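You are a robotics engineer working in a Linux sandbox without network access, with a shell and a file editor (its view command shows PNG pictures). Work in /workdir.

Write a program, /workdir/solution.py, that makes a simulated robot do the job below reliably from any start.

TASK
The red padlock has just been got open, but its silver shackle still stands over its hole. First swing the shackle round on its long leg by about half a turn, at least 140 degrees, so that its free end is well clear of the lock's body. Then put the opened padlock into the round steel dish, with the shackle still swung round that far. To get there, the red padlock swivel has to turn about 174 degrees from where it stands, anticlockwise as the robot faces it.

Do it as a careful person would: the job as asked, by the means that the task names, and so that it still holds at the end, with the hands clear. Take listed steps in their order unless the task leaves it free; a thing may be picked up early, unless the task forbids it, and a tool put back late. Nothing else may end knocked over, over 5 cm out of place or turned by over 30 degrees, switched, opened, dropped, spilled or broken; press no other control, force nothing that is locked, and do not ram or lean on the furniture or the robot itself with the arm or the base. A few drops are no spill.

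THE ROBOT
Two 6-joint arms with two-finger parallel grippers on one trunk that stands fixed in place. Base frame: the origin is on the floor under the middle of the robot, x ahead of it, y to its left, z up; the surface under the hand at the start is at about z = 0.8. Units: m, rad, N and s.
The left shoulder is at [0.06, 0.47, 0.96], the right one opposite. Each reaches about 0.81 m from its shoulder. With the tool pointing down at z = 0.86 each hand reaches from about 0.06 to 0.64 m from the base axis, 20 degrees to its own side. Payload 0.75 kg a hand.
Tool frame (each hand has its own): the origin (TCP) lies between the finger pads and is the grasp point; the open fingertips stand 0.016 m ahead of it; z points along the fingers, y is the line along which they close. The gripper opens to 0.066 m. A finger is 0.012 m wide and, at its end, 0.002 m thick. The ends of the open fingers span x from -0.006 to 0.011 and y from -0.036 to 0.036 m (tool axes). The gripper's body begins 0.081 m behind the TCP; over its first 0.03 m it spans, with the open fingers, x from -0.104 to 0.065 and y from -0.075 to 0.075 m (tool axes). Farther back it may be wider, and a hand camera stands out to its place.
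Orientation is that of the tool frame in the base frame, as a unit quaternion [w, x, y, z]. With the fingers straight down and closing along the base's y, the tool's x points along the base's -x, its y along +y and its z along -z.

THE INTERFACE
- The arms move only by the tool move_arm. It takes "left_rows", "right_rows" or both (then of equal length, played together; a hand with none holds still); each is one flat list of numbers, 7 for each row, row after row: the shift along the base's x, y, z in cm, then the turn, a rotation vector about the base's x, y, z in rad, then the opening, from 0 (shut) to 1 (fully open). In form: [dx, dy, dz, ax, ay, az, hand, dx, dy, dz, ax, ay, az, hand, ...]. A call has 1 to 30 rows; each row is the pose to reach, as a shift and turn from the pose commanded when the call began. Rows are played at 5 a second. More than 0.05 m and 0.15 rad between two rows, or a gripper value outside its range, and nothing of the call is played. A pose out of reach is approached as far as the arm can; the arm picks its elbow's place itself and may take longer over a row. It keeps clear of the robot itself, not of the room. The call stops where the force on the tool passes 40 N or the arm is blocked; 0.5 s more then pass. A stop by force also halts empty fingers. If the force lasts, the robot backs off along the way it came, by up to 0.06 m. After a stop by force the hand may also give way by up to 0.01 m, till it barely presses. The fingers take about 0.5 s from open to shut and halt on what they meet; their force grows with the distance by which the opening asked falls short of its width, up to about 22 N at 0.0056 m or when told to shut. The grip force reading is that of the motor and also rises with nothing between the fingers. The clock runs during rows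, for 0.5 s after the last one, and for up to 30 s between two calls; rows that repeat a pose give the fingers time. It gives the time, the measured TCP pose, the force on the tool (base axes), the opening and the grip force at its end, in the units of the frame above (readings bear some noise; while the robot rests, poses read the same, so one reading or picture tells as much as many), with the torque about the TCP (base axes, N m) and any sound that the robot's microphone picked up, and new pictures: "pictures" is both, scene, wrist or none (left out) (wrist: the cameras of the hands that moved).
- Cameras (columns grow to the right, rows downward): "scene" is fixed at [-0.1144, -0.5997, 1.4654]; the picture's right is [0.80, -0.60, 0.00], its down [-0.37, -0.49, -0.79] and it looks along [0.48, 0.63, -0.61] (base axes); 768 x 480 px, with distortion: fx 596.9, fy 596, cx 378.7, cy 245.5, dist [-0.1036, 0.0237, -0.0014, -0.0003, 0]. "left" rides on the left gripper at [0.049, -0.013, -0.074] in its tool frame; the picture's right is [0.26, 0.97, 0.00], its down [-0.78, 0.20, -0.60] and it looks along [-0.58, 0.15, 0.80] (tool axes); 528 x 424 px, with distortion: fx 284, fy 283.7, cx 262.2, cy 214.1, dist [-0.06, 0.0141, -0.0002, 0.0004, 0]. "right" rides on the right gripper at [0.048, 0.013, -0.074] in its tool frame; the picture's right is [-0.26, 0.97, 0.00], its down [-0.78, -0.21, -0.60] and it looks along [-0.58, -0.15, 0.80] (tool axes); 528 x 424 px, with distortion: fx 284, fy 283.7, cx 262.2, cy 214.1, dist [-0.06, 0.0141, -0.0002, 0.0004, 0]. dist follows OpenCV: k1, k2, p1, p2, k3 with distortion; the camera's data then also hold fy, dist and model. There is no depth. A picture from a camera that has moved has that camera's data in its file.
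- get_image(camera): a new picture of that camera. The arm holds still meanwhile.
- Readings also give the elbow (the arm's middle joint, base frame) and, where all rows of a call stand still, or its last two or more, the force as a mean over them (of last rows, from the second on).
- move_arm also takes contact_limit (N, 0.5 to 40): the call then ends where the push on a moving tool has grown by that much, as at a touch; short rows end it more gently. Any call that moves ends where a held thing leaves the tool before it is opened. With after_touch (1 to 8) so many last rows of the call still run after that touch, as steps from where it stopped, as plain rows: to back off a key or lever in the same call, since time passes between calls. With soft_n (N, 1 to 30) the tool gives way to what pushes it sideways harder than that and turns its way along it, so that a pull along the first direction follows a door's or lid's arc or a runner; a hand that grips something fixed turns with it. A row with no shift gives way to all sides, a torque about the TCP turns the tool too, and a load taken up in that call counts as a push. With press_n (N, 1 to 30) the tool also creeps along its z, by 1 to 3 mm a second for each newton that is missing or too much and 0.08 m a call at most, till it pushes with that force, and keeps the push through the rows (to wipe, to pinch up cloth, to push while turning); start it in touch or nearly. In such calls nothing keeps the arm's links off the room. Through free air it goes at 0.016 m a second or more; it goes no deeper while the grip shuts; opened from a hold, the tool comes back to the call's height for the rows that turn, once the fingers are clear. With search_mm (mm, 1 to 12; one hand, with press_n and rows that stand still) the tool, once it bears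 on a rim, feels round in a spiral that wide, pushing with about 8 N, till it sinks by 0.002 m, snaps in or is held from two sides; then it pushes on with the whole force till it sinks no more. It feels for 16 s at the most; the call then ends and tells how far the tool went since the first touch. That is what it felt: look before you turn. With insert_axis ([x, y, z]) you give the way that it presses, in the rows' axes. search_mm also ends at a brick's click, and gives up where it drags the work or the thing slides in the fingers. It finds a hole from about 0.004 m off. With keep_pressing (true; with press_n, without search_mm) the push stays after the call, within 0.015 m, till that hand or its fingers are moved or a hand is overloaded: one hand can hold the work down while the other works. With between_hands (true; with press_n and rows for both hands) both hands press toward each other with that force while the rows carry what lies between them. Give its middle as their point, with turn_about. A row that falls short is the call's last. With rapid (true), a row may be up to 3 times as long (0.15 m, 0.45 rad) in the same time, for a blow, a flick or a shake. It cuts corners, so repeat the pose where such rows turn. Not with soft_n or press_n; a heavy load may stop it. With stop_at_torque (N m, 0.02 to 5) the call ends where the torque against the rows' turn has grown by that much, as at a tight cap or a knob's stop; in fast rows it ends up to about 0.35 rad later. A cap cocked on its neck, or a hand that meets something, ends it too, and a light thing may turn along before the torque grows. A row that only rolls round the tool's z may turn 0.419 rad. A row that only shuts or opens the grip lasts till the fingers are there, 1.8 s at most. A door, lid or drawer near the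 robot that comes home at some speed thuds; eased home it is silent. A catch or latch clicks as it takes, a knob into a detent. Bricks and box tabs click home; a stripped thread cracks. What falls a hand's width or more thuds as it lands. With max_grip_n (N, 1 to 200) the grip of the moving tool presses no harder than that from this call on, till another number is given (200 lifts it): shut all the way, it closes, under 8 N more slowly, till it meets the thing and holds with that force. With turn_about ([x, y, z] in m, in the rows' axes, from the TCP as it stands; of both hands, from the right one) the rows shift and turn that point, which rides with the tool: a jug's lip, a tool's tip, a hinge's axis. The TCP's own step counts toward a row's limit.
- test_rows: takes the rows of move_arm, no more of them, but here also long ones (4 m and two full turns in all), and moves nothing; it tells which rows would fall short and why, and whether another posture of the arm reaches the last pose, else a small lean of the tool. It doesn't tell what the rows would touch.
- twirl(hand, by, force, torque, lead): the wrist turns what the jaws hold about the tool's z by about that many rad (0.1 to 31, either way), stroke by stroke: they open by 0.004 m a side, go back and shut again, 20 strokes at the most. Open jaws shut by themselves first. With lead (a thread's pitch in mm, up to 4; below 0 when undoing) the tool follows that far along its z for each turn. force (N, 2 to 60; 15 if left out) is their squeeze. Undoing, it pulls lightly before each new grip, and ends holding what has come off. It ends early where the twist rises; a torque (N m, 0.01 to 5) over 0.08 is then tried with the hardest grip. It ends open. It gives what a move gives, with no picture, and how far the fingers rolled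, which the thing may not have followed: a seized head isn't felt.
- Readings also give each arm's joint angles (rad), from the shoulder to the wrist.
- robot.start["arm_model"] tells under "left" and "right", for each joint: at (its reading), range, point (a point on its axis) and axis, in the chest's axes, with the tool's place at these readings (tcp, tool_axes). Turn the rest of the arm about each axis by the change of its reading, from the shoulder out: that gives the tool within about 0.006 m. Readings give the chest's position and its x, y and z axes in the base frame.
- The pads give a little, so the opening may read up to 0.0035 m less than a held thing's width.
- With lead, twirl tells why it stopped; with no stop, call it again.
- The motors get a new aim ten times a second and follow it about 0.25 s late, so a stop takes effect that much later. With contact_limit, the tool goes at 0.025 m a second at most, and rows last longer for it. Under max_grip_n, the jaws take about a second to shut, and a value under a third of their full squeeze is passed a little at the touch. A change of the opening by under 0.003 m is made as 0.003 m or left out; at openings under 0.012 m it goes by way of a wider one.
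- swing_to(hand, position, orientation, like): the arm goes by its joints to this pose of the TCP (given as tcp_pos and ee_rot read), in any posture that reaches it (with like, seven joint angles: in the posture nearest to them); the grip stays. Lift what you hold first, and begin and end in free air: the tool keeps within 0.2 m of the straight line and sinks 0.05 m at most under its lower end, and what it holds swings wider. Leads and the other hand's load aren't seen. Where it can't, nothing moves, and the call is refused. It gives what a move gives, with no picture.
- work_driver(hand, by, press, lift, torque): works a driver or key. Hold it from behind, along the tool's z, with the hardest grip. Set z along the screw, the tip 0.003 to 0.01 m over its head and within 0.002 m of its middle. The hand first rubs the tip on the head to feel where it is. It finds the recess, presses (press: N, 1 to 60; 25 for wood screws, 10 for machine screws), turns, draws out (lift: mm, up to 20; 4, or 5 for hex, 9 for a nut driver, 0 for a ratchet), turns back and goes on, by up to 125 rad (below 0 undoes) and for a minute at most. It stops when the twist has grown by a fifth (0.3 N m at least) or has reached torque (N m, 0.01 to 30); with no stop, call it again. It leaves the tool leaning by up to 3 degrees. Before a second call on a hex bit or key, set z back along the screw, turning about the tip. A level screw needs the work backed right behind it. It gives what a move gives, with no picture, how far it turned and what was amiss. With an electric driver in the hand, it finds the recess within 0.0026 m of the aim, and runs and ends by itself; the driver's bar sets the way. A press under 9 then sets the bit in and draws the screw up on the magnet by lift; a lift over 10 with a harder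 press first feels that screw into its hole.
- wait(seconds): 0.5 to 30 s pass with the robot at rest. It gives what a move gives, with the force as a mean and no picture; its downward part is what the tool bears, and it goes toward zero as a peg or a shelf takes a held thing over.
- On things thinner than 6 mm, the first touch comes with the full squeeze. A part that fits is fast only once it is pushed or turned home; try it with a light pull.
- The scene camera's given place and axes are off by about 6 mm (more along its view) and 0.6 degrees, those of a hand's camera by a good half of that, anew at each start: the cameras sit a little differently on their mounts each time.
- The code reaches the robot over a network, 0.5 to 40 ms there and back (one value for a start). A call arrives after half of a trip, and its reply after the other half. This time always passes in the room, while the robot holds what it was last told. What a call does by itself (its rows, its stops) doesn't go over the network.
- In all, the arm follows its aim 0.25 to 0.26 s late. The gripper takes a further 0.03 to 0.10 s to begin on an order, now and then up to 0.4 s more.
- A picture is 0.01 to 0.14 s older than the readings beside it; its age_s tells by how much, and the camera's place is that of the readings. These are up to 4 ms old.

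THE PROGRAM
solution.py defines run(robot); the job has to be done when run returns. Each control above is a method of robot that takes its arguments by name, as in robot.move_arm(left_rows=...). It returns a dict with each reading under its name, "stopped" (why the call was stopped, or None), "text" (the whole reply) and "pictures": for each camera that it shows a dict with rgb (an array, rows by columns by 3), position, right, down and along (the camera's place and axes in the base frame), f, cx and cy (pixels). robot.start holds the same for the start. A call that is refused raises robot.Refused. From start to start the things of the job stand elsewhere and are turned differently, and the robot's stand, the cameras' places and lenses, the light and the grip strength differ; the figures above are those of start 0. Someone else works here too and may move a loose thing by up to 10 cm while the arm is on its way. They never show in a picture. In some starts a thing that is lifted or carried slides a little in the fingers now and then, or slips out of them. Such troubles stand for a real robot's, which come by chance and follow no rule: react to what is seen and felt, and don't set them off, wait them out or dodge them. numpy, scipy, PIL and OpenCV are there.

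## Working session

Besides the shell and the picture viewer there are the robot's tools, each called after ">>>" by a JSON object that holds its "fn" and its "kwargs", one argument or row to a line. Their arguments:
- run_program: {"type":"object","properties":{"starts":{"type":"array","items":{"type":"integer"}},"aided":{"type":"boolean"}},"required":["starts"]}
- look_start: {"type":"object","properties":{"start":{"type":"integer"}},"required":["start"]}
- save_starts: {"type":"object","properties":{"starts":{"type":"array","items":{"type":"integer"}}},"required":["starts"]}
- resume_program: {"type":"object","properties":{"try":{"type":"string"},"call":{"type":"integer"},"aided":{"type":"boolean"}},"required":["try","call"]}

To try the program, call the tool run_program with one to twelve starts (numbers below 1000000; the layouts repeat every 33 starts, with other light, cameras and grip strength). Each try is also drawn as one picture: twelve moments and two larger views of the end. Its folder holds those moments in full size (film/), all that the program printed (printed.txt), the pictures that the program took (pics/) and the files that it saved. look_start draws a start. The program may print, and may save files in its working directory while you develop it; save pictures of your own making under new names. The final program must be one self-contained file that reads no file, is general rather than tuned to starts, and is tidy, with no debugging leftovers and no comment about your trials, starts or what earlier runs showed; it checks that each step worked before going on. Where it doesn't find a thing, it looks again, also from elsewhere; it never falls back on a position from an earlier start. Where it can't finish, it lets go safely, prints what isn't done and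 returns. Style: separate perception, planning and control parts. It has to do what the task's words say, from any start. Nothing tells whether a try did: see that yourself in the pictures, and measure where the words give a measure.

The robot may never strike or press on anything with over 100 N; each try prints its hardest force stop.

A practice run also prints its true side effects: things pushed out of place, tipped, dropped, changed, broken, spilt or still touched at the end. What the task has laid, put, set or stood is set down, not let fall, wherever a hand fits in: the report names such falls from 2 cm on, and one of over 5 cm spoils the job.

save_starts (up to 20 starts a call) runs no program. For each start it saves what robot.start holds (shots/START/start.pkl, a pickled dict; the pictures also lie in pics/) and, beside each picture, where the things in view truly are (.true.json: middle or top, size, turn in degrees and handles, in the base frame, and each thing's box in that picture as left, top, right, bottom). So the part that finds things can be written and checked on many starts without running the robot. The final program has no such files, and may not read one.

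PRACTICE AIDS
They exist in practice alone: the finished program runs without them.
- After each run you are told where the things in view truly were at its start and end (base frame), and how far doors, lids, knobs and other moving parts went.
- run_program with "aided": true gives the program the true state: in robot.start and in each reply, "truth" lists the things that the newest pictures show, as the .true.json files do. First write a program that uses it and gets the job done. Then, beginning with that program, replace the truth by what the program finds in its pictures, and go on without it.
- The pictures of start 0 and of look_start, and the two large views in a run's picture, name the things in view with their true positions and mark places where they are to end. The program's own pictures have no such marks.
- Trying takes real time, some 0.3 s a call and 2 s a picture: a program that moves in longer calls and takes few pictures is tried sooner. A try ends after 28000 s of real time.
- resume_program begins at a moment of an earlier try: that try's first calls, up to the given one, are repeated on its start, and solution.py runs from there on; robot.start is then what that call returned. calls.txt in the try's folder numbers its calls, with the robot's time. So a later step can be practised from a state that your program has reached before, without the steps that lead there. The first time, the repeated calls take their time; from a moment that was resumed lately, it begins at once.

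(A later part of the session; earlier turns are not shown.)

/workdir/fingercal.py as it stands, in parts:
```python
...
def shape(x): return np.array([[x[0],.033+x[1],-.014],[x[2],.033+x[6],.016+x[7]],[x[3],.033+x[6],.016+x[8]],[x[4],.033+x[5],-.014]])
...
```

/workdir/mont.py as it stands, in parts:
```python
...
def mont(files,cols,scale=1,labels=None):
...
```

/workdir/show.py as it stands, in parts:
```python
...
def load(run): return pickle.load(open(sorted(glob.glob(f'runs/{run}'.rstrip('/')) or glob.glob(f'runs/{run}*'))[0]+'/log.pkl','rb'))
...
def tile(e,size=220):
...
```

>>> {"fn": "run_program", "kwargs": {
  "starts": [3,4,9,2,6,7,8,10]
}}

```text
start 3: the program ran to its end; ended at 296 s after 281 calls; force stops 0; side effects: none; picture: runs/012_start3/film.png
truly, at the start (base frame, m): red padlock middle [0.489, 0.0, 0.808], turned -91.0 degrees; steel parts dish middle [0.376, -0.193, 0.821], turned -117.0 degrees; red padlock shackle middle [0.454, 0.001, 0.807], slid to 0.008 (shut 0.0, open 0.008); red padlock key middle [0.507, 0.0, 0.808], turned -91.0 degrees; twenty-two millimetre spanner middle [0.588, -0.239, 0.804], turned -88.0 degrees; blue padlock shackle middle [0.682, 0.029, 0.809], slid to 0.0001 (shut 0.0, open 0.009); blue padlock middle [0.712, 0.042, 0.809], turned -65.0 degrees
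truly, at the end (base frame, m): red padlock middle [0.379, -0.194, 0.822], turned -62.0 degrees; steel parts dish middle [0.376, -0.193, 0.821], turned -117.0 degrees; red padlock shackle middle [0.336, -0.189, 0.821], slid to 0.008 (shut 0.0, open 0.008); red padlock key middle [0.395, -0.186, 0.822], turned -62.0 degrees; twenty-two millimetre spanner middle [0.588, -0.239, 0.804], turned -88.0 degrees; twenty-four millimetre spanner middle [0.596, -0.515, 0.805], turned 91.0 degrees; vice jaw middle [0.67, 0.42, 0.87], slid to -0.0 (shut 0.0, open 0.08)
truly, parts that move: red padlock shackle slides from 0 (shut) to 8 (open) mm: 8 at the start, 8 to 8 on the way, 8 at the end; blue padlock shackle slides from 0 (shut) to 9 (open) mm: 0.1 at the start, 0.1 to 0.1 on the way, 0.1 at the end; vice jaw slides from 0 (shut) to 80 (open) mm: -0 at the start, -0 to -0 on the way, -0 at the end; small padlock shackle slides from 0 (shut) to 8 (open) mm: 0.1 at the start, 0.1 to 0.1 on the way, 0.1 at the end
Looking again, as the fingers don't get round the lock.
Looking again, as the fingers don't get round the lock.
Looking again, as the fingers don't get round the lock.
Looking again, as the fingers don't get round the lock.
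Looking again, as the fingers don't get round the lock.
Done: the opened padlock lies in the dish.

start 4: the program ran to its end; ended at 113 s after 73 calls; force stops 0; side effects: none; picture: runs/012_start4/film.png
truly, at the start (base frame, m): red padlock middle [0.439, 0.0, 0.808], turned -91.0 degrees; steel parts dish middle [0.319, -0.198, 0.821], turned 113.0 degrees; red padlock shackle middle [0.404, 0.001, 0.807], slid to 0.008 (shut 0.0, open 0.008); red padlock key middle [0.457, 0.0, 0.808], turned -91.0 degrees; blue padlock shackle middle [0.632, 0.029, 0.809], slid to 0.0001 (shut 0.0, open 0.009); blue padlock middle [0.662, 0.042, 0.809], turned -65.0 degrees; blue padlock key middle [0.681, 0.05, 0.809], turned -65.0 degrees; twenty-two millimetre spanner middle [0.538, -0.239, 0.804], turned -88.0 degrees
truly, at the end (base frame, m): red padlock middle [0.319, -0.187, 0.822], turned 85.0 degrees; steel parts dish middle [0.319, -0.198, 0.821], turned 113.0 degrees; red padlock shackle middle [0.352, -0.215, 0.823], slid to 0.008 (shut 0.0, open 0.008); red padlock key middle [0.301, -0.186, 0.822], turned 85.0 degrees; twenty-two millimetre spanner middle [0.538, -0.239, 0.804], turned -88.0 degrees; vice jaw middle [0.62, 0.42, 0.87], slid to -0.0 (shut 0.0, open 0.08); twenty-four millimetre spanner middle [0.546, -0.515, 0.805], turned 91.0 degrees; vice screw bar middle [0.62, 0.495, 0.846], turned to -0.0 degrees (shut 0.0, open 200.0)
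truly, parts that move: red padlock shackle slides from 0 (shut) to 8 (open) mm: 8 at the start, 8 to 8 on the way, 8 at the end; blue padlock shackle slides from 0 (shut) to 9 (open) mm: 0.1 at the start, 0.1 to 0.1 on the way, 0.1 at the end; small padlock shackle slides from 0 (shut) to 8 (open) mm: 0.1 at the start, 0.1 to 0.1 on the way, 0.1 at the end; vice jaw slides from 0 (shut) to 80 (open) mm: -0 at the start, -0 to -0 on the way, -0 at the end; vice screw bar turns from 0 (shut) to 200 (open) degrees: -0 at the start, -0 to -0 on the way, -0 at the end
Done: the opened padlock lies in the dish.

start 9: the program ran to its end; ended at 123 s after 80 calls; force stops 0; side effects: none; picture: runs/012_start9/film.png
truly, at the start (base frame, m): red padlock middle [0.389, 0.05, 0.808], turned -90.0 degrees; steel parts dish middle [0.27, -0.263, 0.821], turned 57.0 degrees; red padlock shackle middle [0.354, 0.051, 0.807], slid to 0.008 (shut 0.0, open 0.008); red padlock key middle [0.407, 0.05, 0.808], turned -90.0 degrees; twenty-two millimetre spanner middle [0.488, -0.189, 0.804], turned -88.0 degrees; blue padlock shackle middle [0.582, 0.079, 0.809], slid to 0.0001 (shut 0.0, open 0.009); twenty-four millimetre spanner middle [0.496, -0.465, 0.805], turned 91.0 degrees; small padlock shackle middle [0.646, -0.282, 0.844], slid to 0.0001 (shut 0.0, open 0.008); blue padlock middle [0.612, 0.092, 0.809], turned -65.0 degrees; small padlock middle [0.646, -0.282, 0.816], turned 145.0 degrees; blue padlock key middle [0.631, 0.1, 0.809], turned -65.0 degrees; seventeen millimetre spanner middle [0.721, -0.193, 0.803], turned -109.0 degrees; big padlock shackle middle [0.663, -0.534, 0.852], slid to 0.0001 (shut 0.0, open 0.011); big padlock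 middle [0.663, -0.535, 0.819], turned -82.0 degrees
truly, at the end (base frame, m): red padlock middle [0.268, -0.25, 0.822], turned 88.0 degrees; steel parts dish middle [0.27, -0.263, 0.821], turned 57.0 degrees; red padlock shackle middle [0.303, -0.276, 0.822], slid to 0.008 (shut 0.0, open 0.008); red padlock key middle [0.25, -0.249, 0.822], turned 88.0 degrees; twenty-four millimetre spanner middle [0.496, -0.465, 0.805], turned 91.0 degrees; vice jaw middle [0.57, 0.47, 0.87], slid to -0.0 (shut 0.0, open 0.08); twenty-two millimetre spanner middle [0.488, -0.189, 0.804], turned -88.0 degrees; small padlock shackle middle [0.646, -0.282, 0.844], slid to 0.0001 (shut 0.0, open 0.008); small padlock middle [0.646, -0.282, 0.816], turned 145.0 degrees; large lock nut middle [0.52, -0.655, 0.813], turned -90.0 degrees
truly, parts that move: red padlock shackle slides from 0 (shut) to 8 (open) mm: 8 at the start, 8 to 8 on the way, 8 at the end; blue padlock shackle slides from 0 (shut) to 9 (open) mm: 0.1 at the start, 0.1 to 0.1 on the way, 0.1 at the end; small padlock shackle slides from 0 (shut) to 8 (open) mm: 0.1 at the start, 0.1 to 0.1 on the way, 0.1 at the end; big padlock shackle slides from 0 (shut) to 11 (open) mm: 0.1 at the start, 0.1 to 0.1 on the way, 0.1 at the end; green padlock shackle slides from 0 (shut) to 8 (open) mm: 0.1 at the start, 0.1 to 0.1 on the way, 0.1 at the end; hasp turns from 0 (shut) to 175 (open) degrees: 0 at the start, 0 to 0 on the way, 0 at the end; vice jaw slides from 0 (shut) to 80 (open) mm: -0 at the start, -0 to -0 on the way, -0 at the end
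Done: the opened padlock lies in the dish.

start 2: the program ran to its end; ended at 172 s after 141 calls; force stops 0; side effects: none; picture: runs/012_start2/film.png
truly, at the start (base frame, m): red padlock middle [0.439, 0.1, 0.808], turned -90.0 degrees; steel parts dish middle [0.376, -0.071, 0.821], turned -164.0 degrees; red padlock shackle middle [0.404, 0.101, 0.807], slid to 0.008 (shut 0.0, open 0.008); red padlock key middle [0.457, 0.1, 0.808], turned -90.0 degrees; twenty-two millimetre spanner middle [0.538, -0.139, 0.804], turned -88.0 degrees; blue padlock shackle middle [0.632, 0.129, 0.809], slid to 0.0001 (shut 0.0, open 0.009); small padlock shackle middle [0.696, -0.232, 0.844], slid to 0.0001 (shut 0.0, open 0.008); blue padlock middle [0.662, 0.142, 0.809], turned -65.0 degrees; small padlock middle [0.696, -0.232, 0.816], turned 145.0 degrees; twenty-four millimetre spanner middle [0.546, -0.415, 0.805], turned 91.0 degrees; blue padlock key middle [0.681, 0.15, 0.809], turned -65.0 degrees
truly, at the end (base frame, m): red padlock middle [0.382, -0.074, 0.822], turned -43.0 degrees; steel parts dish middle [0.376, -0.07, 0.821], turned -164.0 degrees; twenty-four millimetre spanner middle [0.546, -0.415, 0.805], turned 91.0 degrees; red padlock shackle middle [0.339, -0.083, 0.821], slid to 0.008 (shut 0.0, open 0.008); red padlock key middle [0.394, -0.061, 0.822], turned -43.0 degrees; vice jaw middle [0.62, 0.52, 0.87], slid to -0.0 (shut 0.0, open 0.08); twenty-two millimetre spanner middle [0.538, -0.139, 0.804], turned -88.0 degrees
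truly, parts that move: red padlock shackle slides from 0 (shut) to 8 (open) mm: 8 at the start, 8 to 8 on the way, 8 at the end; blue padlock shackle slides from 0 (shut) to 9 (open) mm: 0.1 at the start, 0.1 to 0.1 on the way, 0.1 at the end; small padlock shackle slides from 0 (shut) to 8 (open) mm: 0.1 at the start, 0.1 to 0.1 on the way, 0.1 at the end; vice jaw slides from 0 (shut) to 80 (open) mm: -0 at the start, -0 to -0 on the way, -0 at the end
Looking again, as the dish is not where it was.
Looking again, as the lock slipped out of the fingers.
Looking again, as the lock slipped out of the fingers.
Done: the opened padlock lies in the dish.

start 6: the program ran to its end; ended at 115 s after 75 calls; force stops 0; side effects: none; picture: runs/012_start6/film.png
truly, at the start (base frame, m): red padlock middle [0.389, 0.1, 0.808], turned -91.0 degrees; steel parts dish middle [0.345, -0.092, 0.821], turned -12.0 degrees; red padlock shackle middle [0.354, 0.101, 0.807], slid to 0.008 (shut 0.0, open 0.008); twenty-two millimetre spanner middle [0.488, -0.139, 0.804], turned -88.0 degrees; red padlock key middle [0.407, 0.1, 0.808], turned -91.0 degrees; blue padlock shackle middle [0.582, 0.129, 0.809], slid to 0.0001 (shut 0.0, open 0.009)
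truly, at the end (base frame, m): red padlock middle [0.354, -0.096, 0.822], turned -44.0 degrees; steel parts dish middle [0.345, -0.092, 0.821], turned -12.0 degrees; twenty-four millimetre spanner middle [0.496, -0.415, 0.805], turned 91.0 degrees; red padlock shackle middle [0.311, -0.104, 0.821], slid to 0.008 (shut 0.0, open 0.008); vice jaw middle [0.57, 0.52, 0.87], slid to -0.0 (shut 0.0, open 0.08); red padlock key middle [0.367, -0.083, 0.822], turned -44.0 degrees; twenty-two millimetre spanner middle [0.488, -0.139, 0.804], turned -88.0 degrees; vice screw bar middle [0.57, 0.595, 0.846], turned to -0.0 degrees (shut 0.0, open 200.0); small padlock shackle middle [0.646, -0.232, 0.844], slid to 0.0001 (shut 0.0, open 0.008); big padlock shackle middle [0.662, -0.484, 0.852], slid to 0.0001 (shut 0.0, open 0.011)
truly, parts that move: red padlock shackle slides from 0 (shut) to 8 (open) mm: 8 at the start, 8 to 8 on the way, 8 at the end; blue padlock shackle slides from 0 (shut) to 9 (open) mm: 0.1 at the start, 0.1 to 0.1 on the way, 0.1 at the end; small padlock shackle slides from 0 (shut) to 8 (open) mm: 0.1 at the start, 0.1 to 0.1 on the way, 0.1 at the end; big padlock shackle slides from 0 (shut) to 11 (open) mm: 0.1 at the start, 0.1 to 0.1 on the way, 0.1 at the end; vice jaw slides from 0 (shut) to 80 (open) mm: -0 at the start, -0 to -0 on the way, -0 at the end; vice screw bar turns from 0 (shut) to 200 (open) degrees: -0 at the start, -0 to -0 on the way, -0 at the end
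Done: the opened padlock lies in the dish.

start 7: the program ran to its end; ended at 83 s after 54 calls; force stops 0; side effects: none; picture: runs/012_start7/film.png
truly, at the start (base frame, m): red padlock middle [0.439, 0.0, 0.808], turned -90.0 degrees; steel parts dish middle [0.363, -0.195, 0.821], turned 53.0 degrees; red padlock shackle middle [0.404, 0.001, 0.807], slid to 0.008 (shut 0.0, open 0.008); red padlock key middle [0.457, 0.0, 0.808], turned -90.0 degrees; blue padlock shackle middle [0.632, 0.029, 0.809], slid to 0.0001 (shut 0.0, open 0.009); blue padlock middle [0.662, 0.042, 0.809], turned -65.0 degrees; twenty-two millimetre spanner middle [0.538, -0.239, 0.804], turned -88.0 degrees; blue padlock key middle [0.681, 0.05, 0.809], turned -65.0 degrees
truly, at the end (base frame, m): red padlock middle [0.377, -0.204, 0.822], turned -49.0 degrees; steel parts dish middle [0.363, -0.195, 0.821], turned 53.0 degrees; red padlock shackle middle [0.333, -0.208, 0.821], slid to 0.008 (shut 0.0, open 0.008); red padlock key middle [0.39, -0.192, 0.822], turned -49.0 degrees; twenty-two millimetre spanner middle [0.538, -0.239, 0.804], turned -88.0 degrees; vice jaw middle [0.62, 0.42, 0.87], slid to -0.0 (shut 0.0, open 0.08); twenty-four millimetre spanner middle [0.546, -0.515, 0.805], turned 91.0 degrees
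truly, parts that move: red padlock shackle slides from 0 (shut) to 8 (open) mm: 8 at the start, 8 to 8 on the way, 8 at the end; blue padlock shackle slides from 0 (shut) to 9 (open) mm: 0.1 at the start, 0.1 to 0.1 on the way, 0.1 at the end; vice jaw slides from 0 (shut) to 80 (open) mm: -0 at the start, -0 to -0 on the way, -0 at the end; small padlock shackle slides from 0 (shut) to 8 (open) mm: 0.1 at the start, 0.1 to 0.1 on the way, 0.1 at the end
Done: the opened padlock lies in the dish.

start 8: the program ran to its end; ended at 580 s after 436 calls; force stops 0; side effects: none; picture: runs/012_start8/film.png
truly, at the start (base frame, m): red padlock middle [0.489, 0.05, 0.808], turned -90.0 degrees; steel parts dish middle [0.359, -0.268, 0.821], turned -160.0 degrees; red padlock shackle middle [0.454, 0.051, 0.807], slid to 0.008 (shut 0.0, open 0.008); red padlock key middle [0.507, 0.05, 0.808], turned -90.0 degrees; twenty-two millimetre spanner middle [0.588, -0.189, 0.804], turned -88.0 degrees; blue padlock shackle middle [0.682, 0.079, 0.809], slid to 0.0001 (shut 0.0, open 0.009); blue padlock middle [0.712, 0.092, 0.809], turned -65.0 degrees; blue padlock key middle [0.731, 0.1, 0.809], turned -65.0 degrees
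truly, at the end (base frame, m): red padlock middle [0.368, 0.003, 0.808], turned -23.0 degrees; steel parts dish middle [0.359, -0.268, 0.821], turned -160.0 degrees; twenty-four millimetre spanner middle [0.596, -0.465, 0.805], turned 91.0 degrees; twenty-two millimetre spanner middle [0.588, -0.189, 0.804], turned -88.0 degrees; red padlock shackle middle [0.331, -0.02, 0.807], slid to 0.008 (shut 0.0, open 0.008); vice jaw middle [0.67, 0.47, 0.87], slid to -0.0 (shut 0.0, open 0.08); red padlock key middle [0.375, 0.02, 0.808], turned -21.0 degrees
truly, parts that move: red padlock shackle slides from 0 (shut) to 8 (open) mm: 8 at the start, 8 to 8 on the way, 8 at the end; blue padlock shackle slides from 0 (shut) to 9 (open) mm: 0.1 at the start, 0.1 to 0.1 on the way, 0.1 at the end; small padlock shackle slides from 0 (shut) to 8 (open) mm: 0.1 at the start, 0.1 to 0.1 on the way, 0.1 at the end; vice jaw slides from 0 (shut) to 80 (open) mm: -0 at the start, -0 to -0 on the way, -0 at the end
Looking again, as the dish is not where it was.
Looking again, as the dish is not where it was.
Looking again, as the dish is not where it was.
Looking again, as the dish is not where it was.
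Looking again, as the dish is not where it was.
Looking again, as the dish is not where it was.
Looking again, as the dish is not where it was.
Looking again, as the dish is not where it was.
Looking again, as the dish is not where it was.
Looking again, as the dish is not where it was.
Looking again, as the dish is not where it was.
Looking again, as the dish is not where it was.
Looking again, as the dish is not where it was.
Not done: the lock is not in the dish.

start 10: the program ran to its end; ended at 127 s after 91 calls; force stops 0; side effects: none; picture: runs/012_start10/film.png
truly, at the start (base frame, m): red padlock middle [0.439, 0.0, 0.808], turned -91.0 degrees; steel parts dish middle [0.336, -0.357, 0.821], turned -60.0 degrees; red padlock shackle middle [0.404, 0.001, 0.807], slid to 0.008 (shut 0.0, open 0.008); red padlock key middle [0.457, 0.0, 0.808], turned -91.0 degrees; twenty-two millimetre spanner middle [0.538, -0.239, 0.804], turned -88.0 degrees; blue padlock shackle middle [0.632, 0.029, 0.809], slid to 0.0001 (shut 0.0, open 0.009)
truly, at the end (base frame, m): red padlock middle [0.335, -0.342, 0.822], turned 70.0 degrees; steel parts dish middle [0.336, -0.357, 0.821], turned -60.0 degrees; red padlock key middle [0.318, -0.336, 0.822], turned 70.0 degrees; red padlock shackle middle [0.36, -0.378, 0.822], slid to 0.008 (shut 0.0, open 0.008); twenty-two millimetre spanner middle [0.538, -0.239, 0.804], turned -88.0 degrees; twenty-four millimetre spanner middle [0.546, -0.515, 0.805], turned 91.0 degrees; vice jaw middle [0.62, 0.42, 0.87], slid to -0.0 (shut 0.0, open 0.08)
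truly, parts that move: red padlock shackle slides from 0 (shut) to 8 (open) mm: 8 at the start, 8 to 8 on the way, 8 at the end; blue padlock shackle slides from 0 (shut) to 9 (open) mm: 0.1 at the start, 0.1 to 0.1 on the way, 0.1 at the end; small padlock shackle slides from 0 (shut) to 8 (open) mm: 0.1 at the start, 0.1 to 0.1 on the way, 0.1 at the end; vice jaw slides from 0 (shut) to 80 (open) mm: -0 at the start, -0 to -0 on the way, -0 at the end
Done: the opened padlock lies in the dish.
```

```bash
cd /workdir; cut -c1-190 runs/012_start3/trace.txt | sed -n 4,34p; grep -h lateral runs/012*/trace.txt | tr -d '\n'; cat > t9.py <<'E'
from show import *
ims=[];lab=[]
for run in sorted(glob.glob('runs/01[012]_*')):
    n=0
    for i,e in enumerate(load(run[5:]+'/')):
        if e[0]=='find_dish' and e[1]['rgb'].shape[1]<600 and n<2:
            n+=1; ims.append(tile(e,330)); lab.append(f'{run[5:]} {i} {e[4] is not None}')
cv2.imwrite('v/a.png',mont(ims,4,1,lab))
E
sed -i "s#glob.glob(f'runs/{run}\*')\[0\]#sorted(glob.glob(f'runs/{run}'.rstrip('/')) or glob.glob(f'runs/{run}*'))[0]#" show.py; python t9.py
```

```text
2 park/travel right n8 p[ 297. -360. 1074.] err[-2.8  0.1  4.5][ 0.2 -0.1 -0. ] F[11.  7.  6.] gap 0.0659 
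6 find_lock/travel left n7 p[421.  20. 906.] err[-6.   4.1 -6.6][ 0.7  0.5 -0.7] F[ 1. -1.  6.] gap 0.0659 
   [2] find_lying_lock: p[492.2   2.5 802.5] x[-1.   -0.04  0.02] z[0.02 0.05 1.  ] phi -3 b 0.84 w 0.89 (0.2s)
   grasp cost 17.5 right 0.064 p[3.2 0.  9.7] x[ 0.82  0.   -0.57] z[-0.57  0.   -0.82]
10 park/travel left n14 p[ 306.  355. 1090.] err[ 5.9 -4.7 19.6][-1.8 -1.8  0.1] F[10. -5.  4.] gap 0.0659 
14 pick/travel right n15 p[434.  -1. 867.] err[ -4.5  -5.7 -20.2][-1.5  0.6  0.7] F[ -6. -11.   3.] gap 0.0659 
   [3] follow_lying_lock: p[490.3 -10.7 799. ] x[-0.99  0.09  0.06] z[ 0.05 -0.06  1.  ] phi 0 b 0.84 w 0.79 (0.1s)
16 advance/pick right n2 p[464. -10. 848.] err[0.6 0.8 1. ][ 0.  -0.1  0.3] F[ -9. -13.   3.] gap 0.0659 
   [4] follow_lying_lock: p[492.4  -9.2 801.2] x[-0.99  0.09  0.05] z[ 0.04 -0.06  1.  ] phi -1 b 0.76 w 0.83 (0.1s)
17 advance/pick right n2 p[477. -12. 831.] err[-1.  -2.4  0.9][-0.2  0.   0. ] F[-14. -19.   3.] gap 0.0659 
   [5] follow_lying_lock: p[492.9  -9.6 802.2] x[-0.99  0.09  0.05] z[ 0.04 -0.06  1.  ] phi -1 b 0.71 w 0.80 (0.1s)
18 pick/settle right n1 p[480. -12. 829.] err[ 0.9 -1.8 -0.1][ 0.2 -0.1 -0.1] F[-16. -20.   4.] gap 0.0659 
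19 pick/settle right n1 p[481. -11. 829.] err[ 1.3 -1.1 -0.2][ 0.2 -0.1 -0.2] F[-12. -21.   3.] gap 0.0659 
20 advance/pick right n3 p[489.  -7. 815.] err[-1.   2.5  4.9][ 0.6 -0.4  0.4] F[-18. -21.   7.] gap 0.0659 
   [6] follow_lying_lock: p[493.4  -9.7 803.2] x[-0.99  0.1   0.07] z[ 0.06 -0.07  1.  ] phi -2 b 0.69 w 0.75 (0.1s)
21 advance/pick right n1 p[490.  -7. 815.] err[-1.2  3.1  6.2][ 0.  -0.6  0.6] F[-12. -15.   6.] gap 0.0659 
   [7] follow_lying_lock: p[493.4  -9.7 803.2] x[-0.99  0.09  0.07] z[ 0.06 -0.07  1.  ] phi -2 b 0.74 w 0.76 (0.1s)
22 advance/pick right n3 p[466. -11. 845.] err[-0.9 -0.8 -6.8][-0.6  0.4 -0.4] F[16. 22. -5.] gap 0.0659 
   [8] follow_lying_lock: p[492.3  -9.3 801.5] x[-0.99  0.09  0.05] z[ 0.05 -0.06  1.  ] phi -1 b 0.77 w 0.83 (0.1s)
24 advance/pick right n1 p[478.  -7. 832.] err[0.5 2.2 2.3][ 0.3 -0.3  0.3] F[-14. -20.   3.] gap 0.0659 
   [9] follow_lying_lock: p[492.5  -9.4 802.6] x[-0.99  0.1   0.06] z[ 0.05 -0.07  1.  ] phi -2 b 0.77 w 0.81 (0.1s)
24 pick/settle right n1 p[481.  -9. 831.] err[1.9 1.2 1.4][ 0.4 -0.5  0.1] F[-11. -12.   4.] gap 0.0659 
25 pick/settle right n1 p[481. -10. 829.] err[ 1.7  0.1 -0.7][ 0.1 -0.   0.1] F[-15. -21.   2.] gap 0.0659 
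27 advance/pick right n3 p[489.  -6. 816.] err[-0.7  4.1  5. ][ 0.5 -0.3  0.3] F[-18. -23.   8.] gap 0.0659 
   [10] follow_lying_lock: p[493.8  -9.3 803. ] x[-0.99  0.09  0.06] z[ 0.06 -0.07  1.  ] phi -2 b 0.69 w 0.76 (0.1s)
28 advance/pick right n1 p[489.  -5. 815.] err[-1.9  4.4  6.2][ 0.1 -0.5  0.9] F[ 8. 18. 13.] gap 0.0659 
   [11] follow_lying_lock: p[493.6  -9.3 802.9] x[-0.99  0.09  0.07] z[ 0.06 -0.07  1.  ] phi -2 b 0.67 w 0.76 (0.1s)
29 advance/pick right n3 p[468. -11. 849.] err[ 0.9 -0.9 -2. ][-0.1 -0.  -0. ] F[17. 22. -6.] gap 0.0659 
   [12] follow_lying_lock: p[492.1  -9.1 801.6] x[-0.99  0.09  0.05] z[ 0.04 -0.06  1.  ] phi -1 b 0.83 w 0.86 (0.1s)
30 advance/pick right n2 p[478.  -8. 827.] err[ 0.3  1.  -2.7][ 0.4 -0.1  0.1] F[-14. -20.   2.] gap 0.0659 
   [13] follow_lying_lock: p[493.1  -9.6 802.4] x[-0.99  0.09  0.05] z[ 0.05 -0.06  1.  ] phi -1 b 0.73 w 0.78 (0.1s)
   lateral [0.3 9.5 5.1]   lateral [-1.1 16.9  6. ]   lateral [-0.4  8.   3.6]   lateral [-0.7  1.2 -5.5]   lateral [ -1.1 -12.6 -16.7]   lateral [2.8 7.6 8.7]   lateral [-0.7  1.8  3.9]   lateral [-0.9 -7.1 -4.3]   lateral [ 2.4  0.5 -1.7]   lateral [ 0.6  0.8 -1. ]
```

View /workdir/v/a.png

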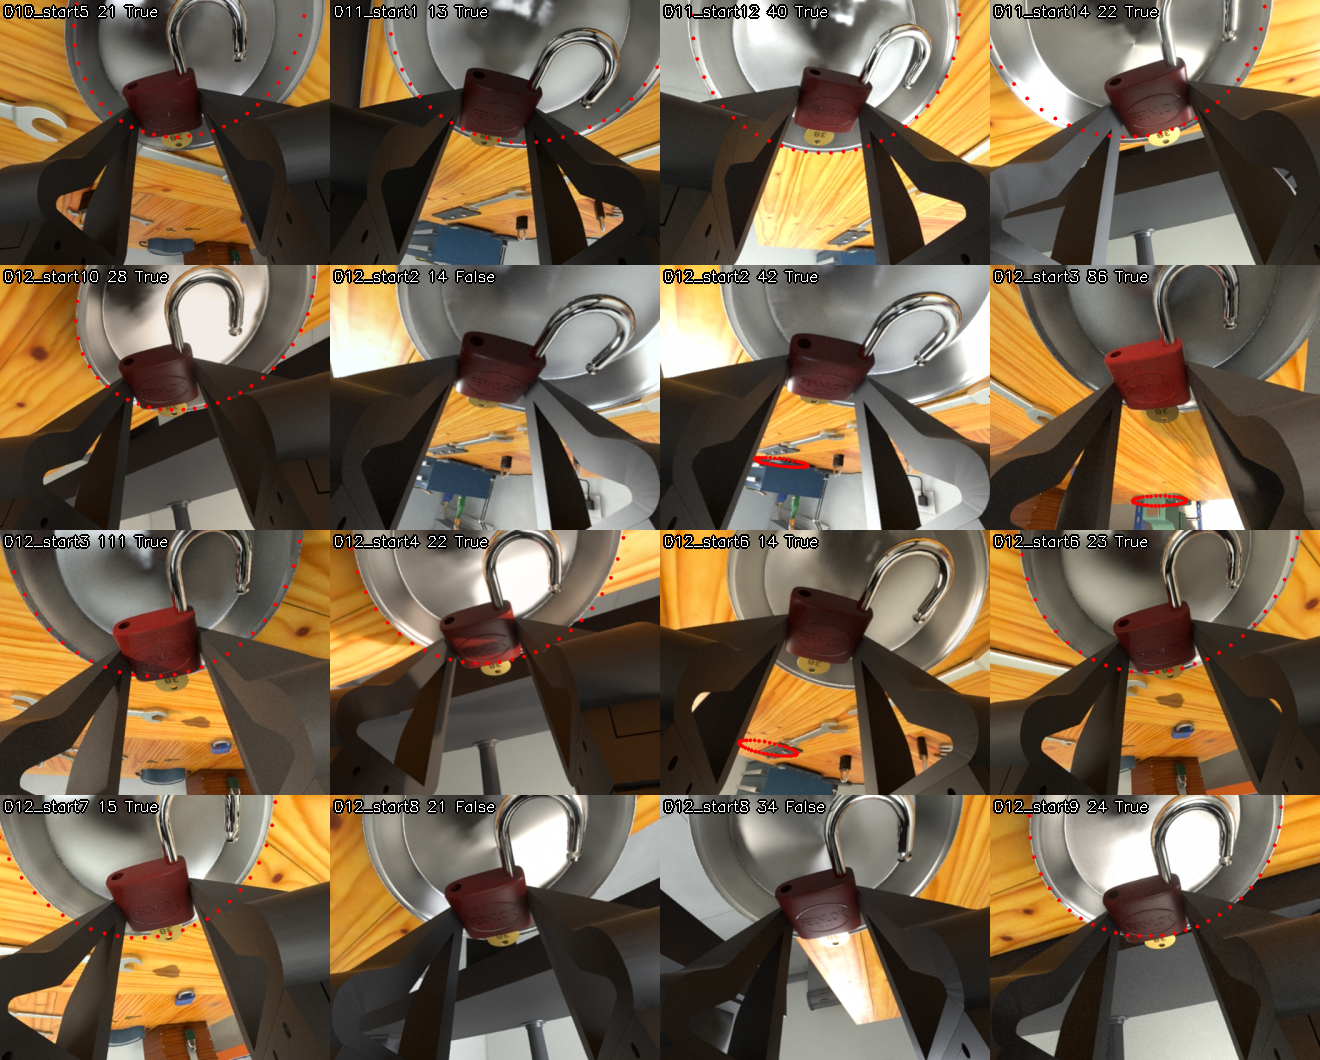

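```bash
cd /workdir; ls; wc -l src/*.py; cat build.sh
```

```text
__pycache__
build.sh
col.py
ctl0.py
devtools.py
ed.py
exp2.py
exp4.py
exp_lib.py
fingercal.py
id1.py
kin.py
mont.py
pics
redo.py
runs
shots
show.py
solution.py
src
start0
summ.py
t1.py
t2.py
t3.py
t4.py
t5.py
t6.py
t7.py
t8.py
t9.py
tips.py
v
vis0.py
  128 src/a_geometry.py
  433 src/b_perception.py
  293 src/c_planning.py
  160 src/d_control.py
  245 src/e_job.py
   67 src/z_dev.py
 1326 total
#!/bin/sh
cd /workdir; cat src/[a-e]_*.py > solution.py
[ "$1" = dev ] && cat src/z_dev.py >> solution.py
python -m py_compile solution.py
```

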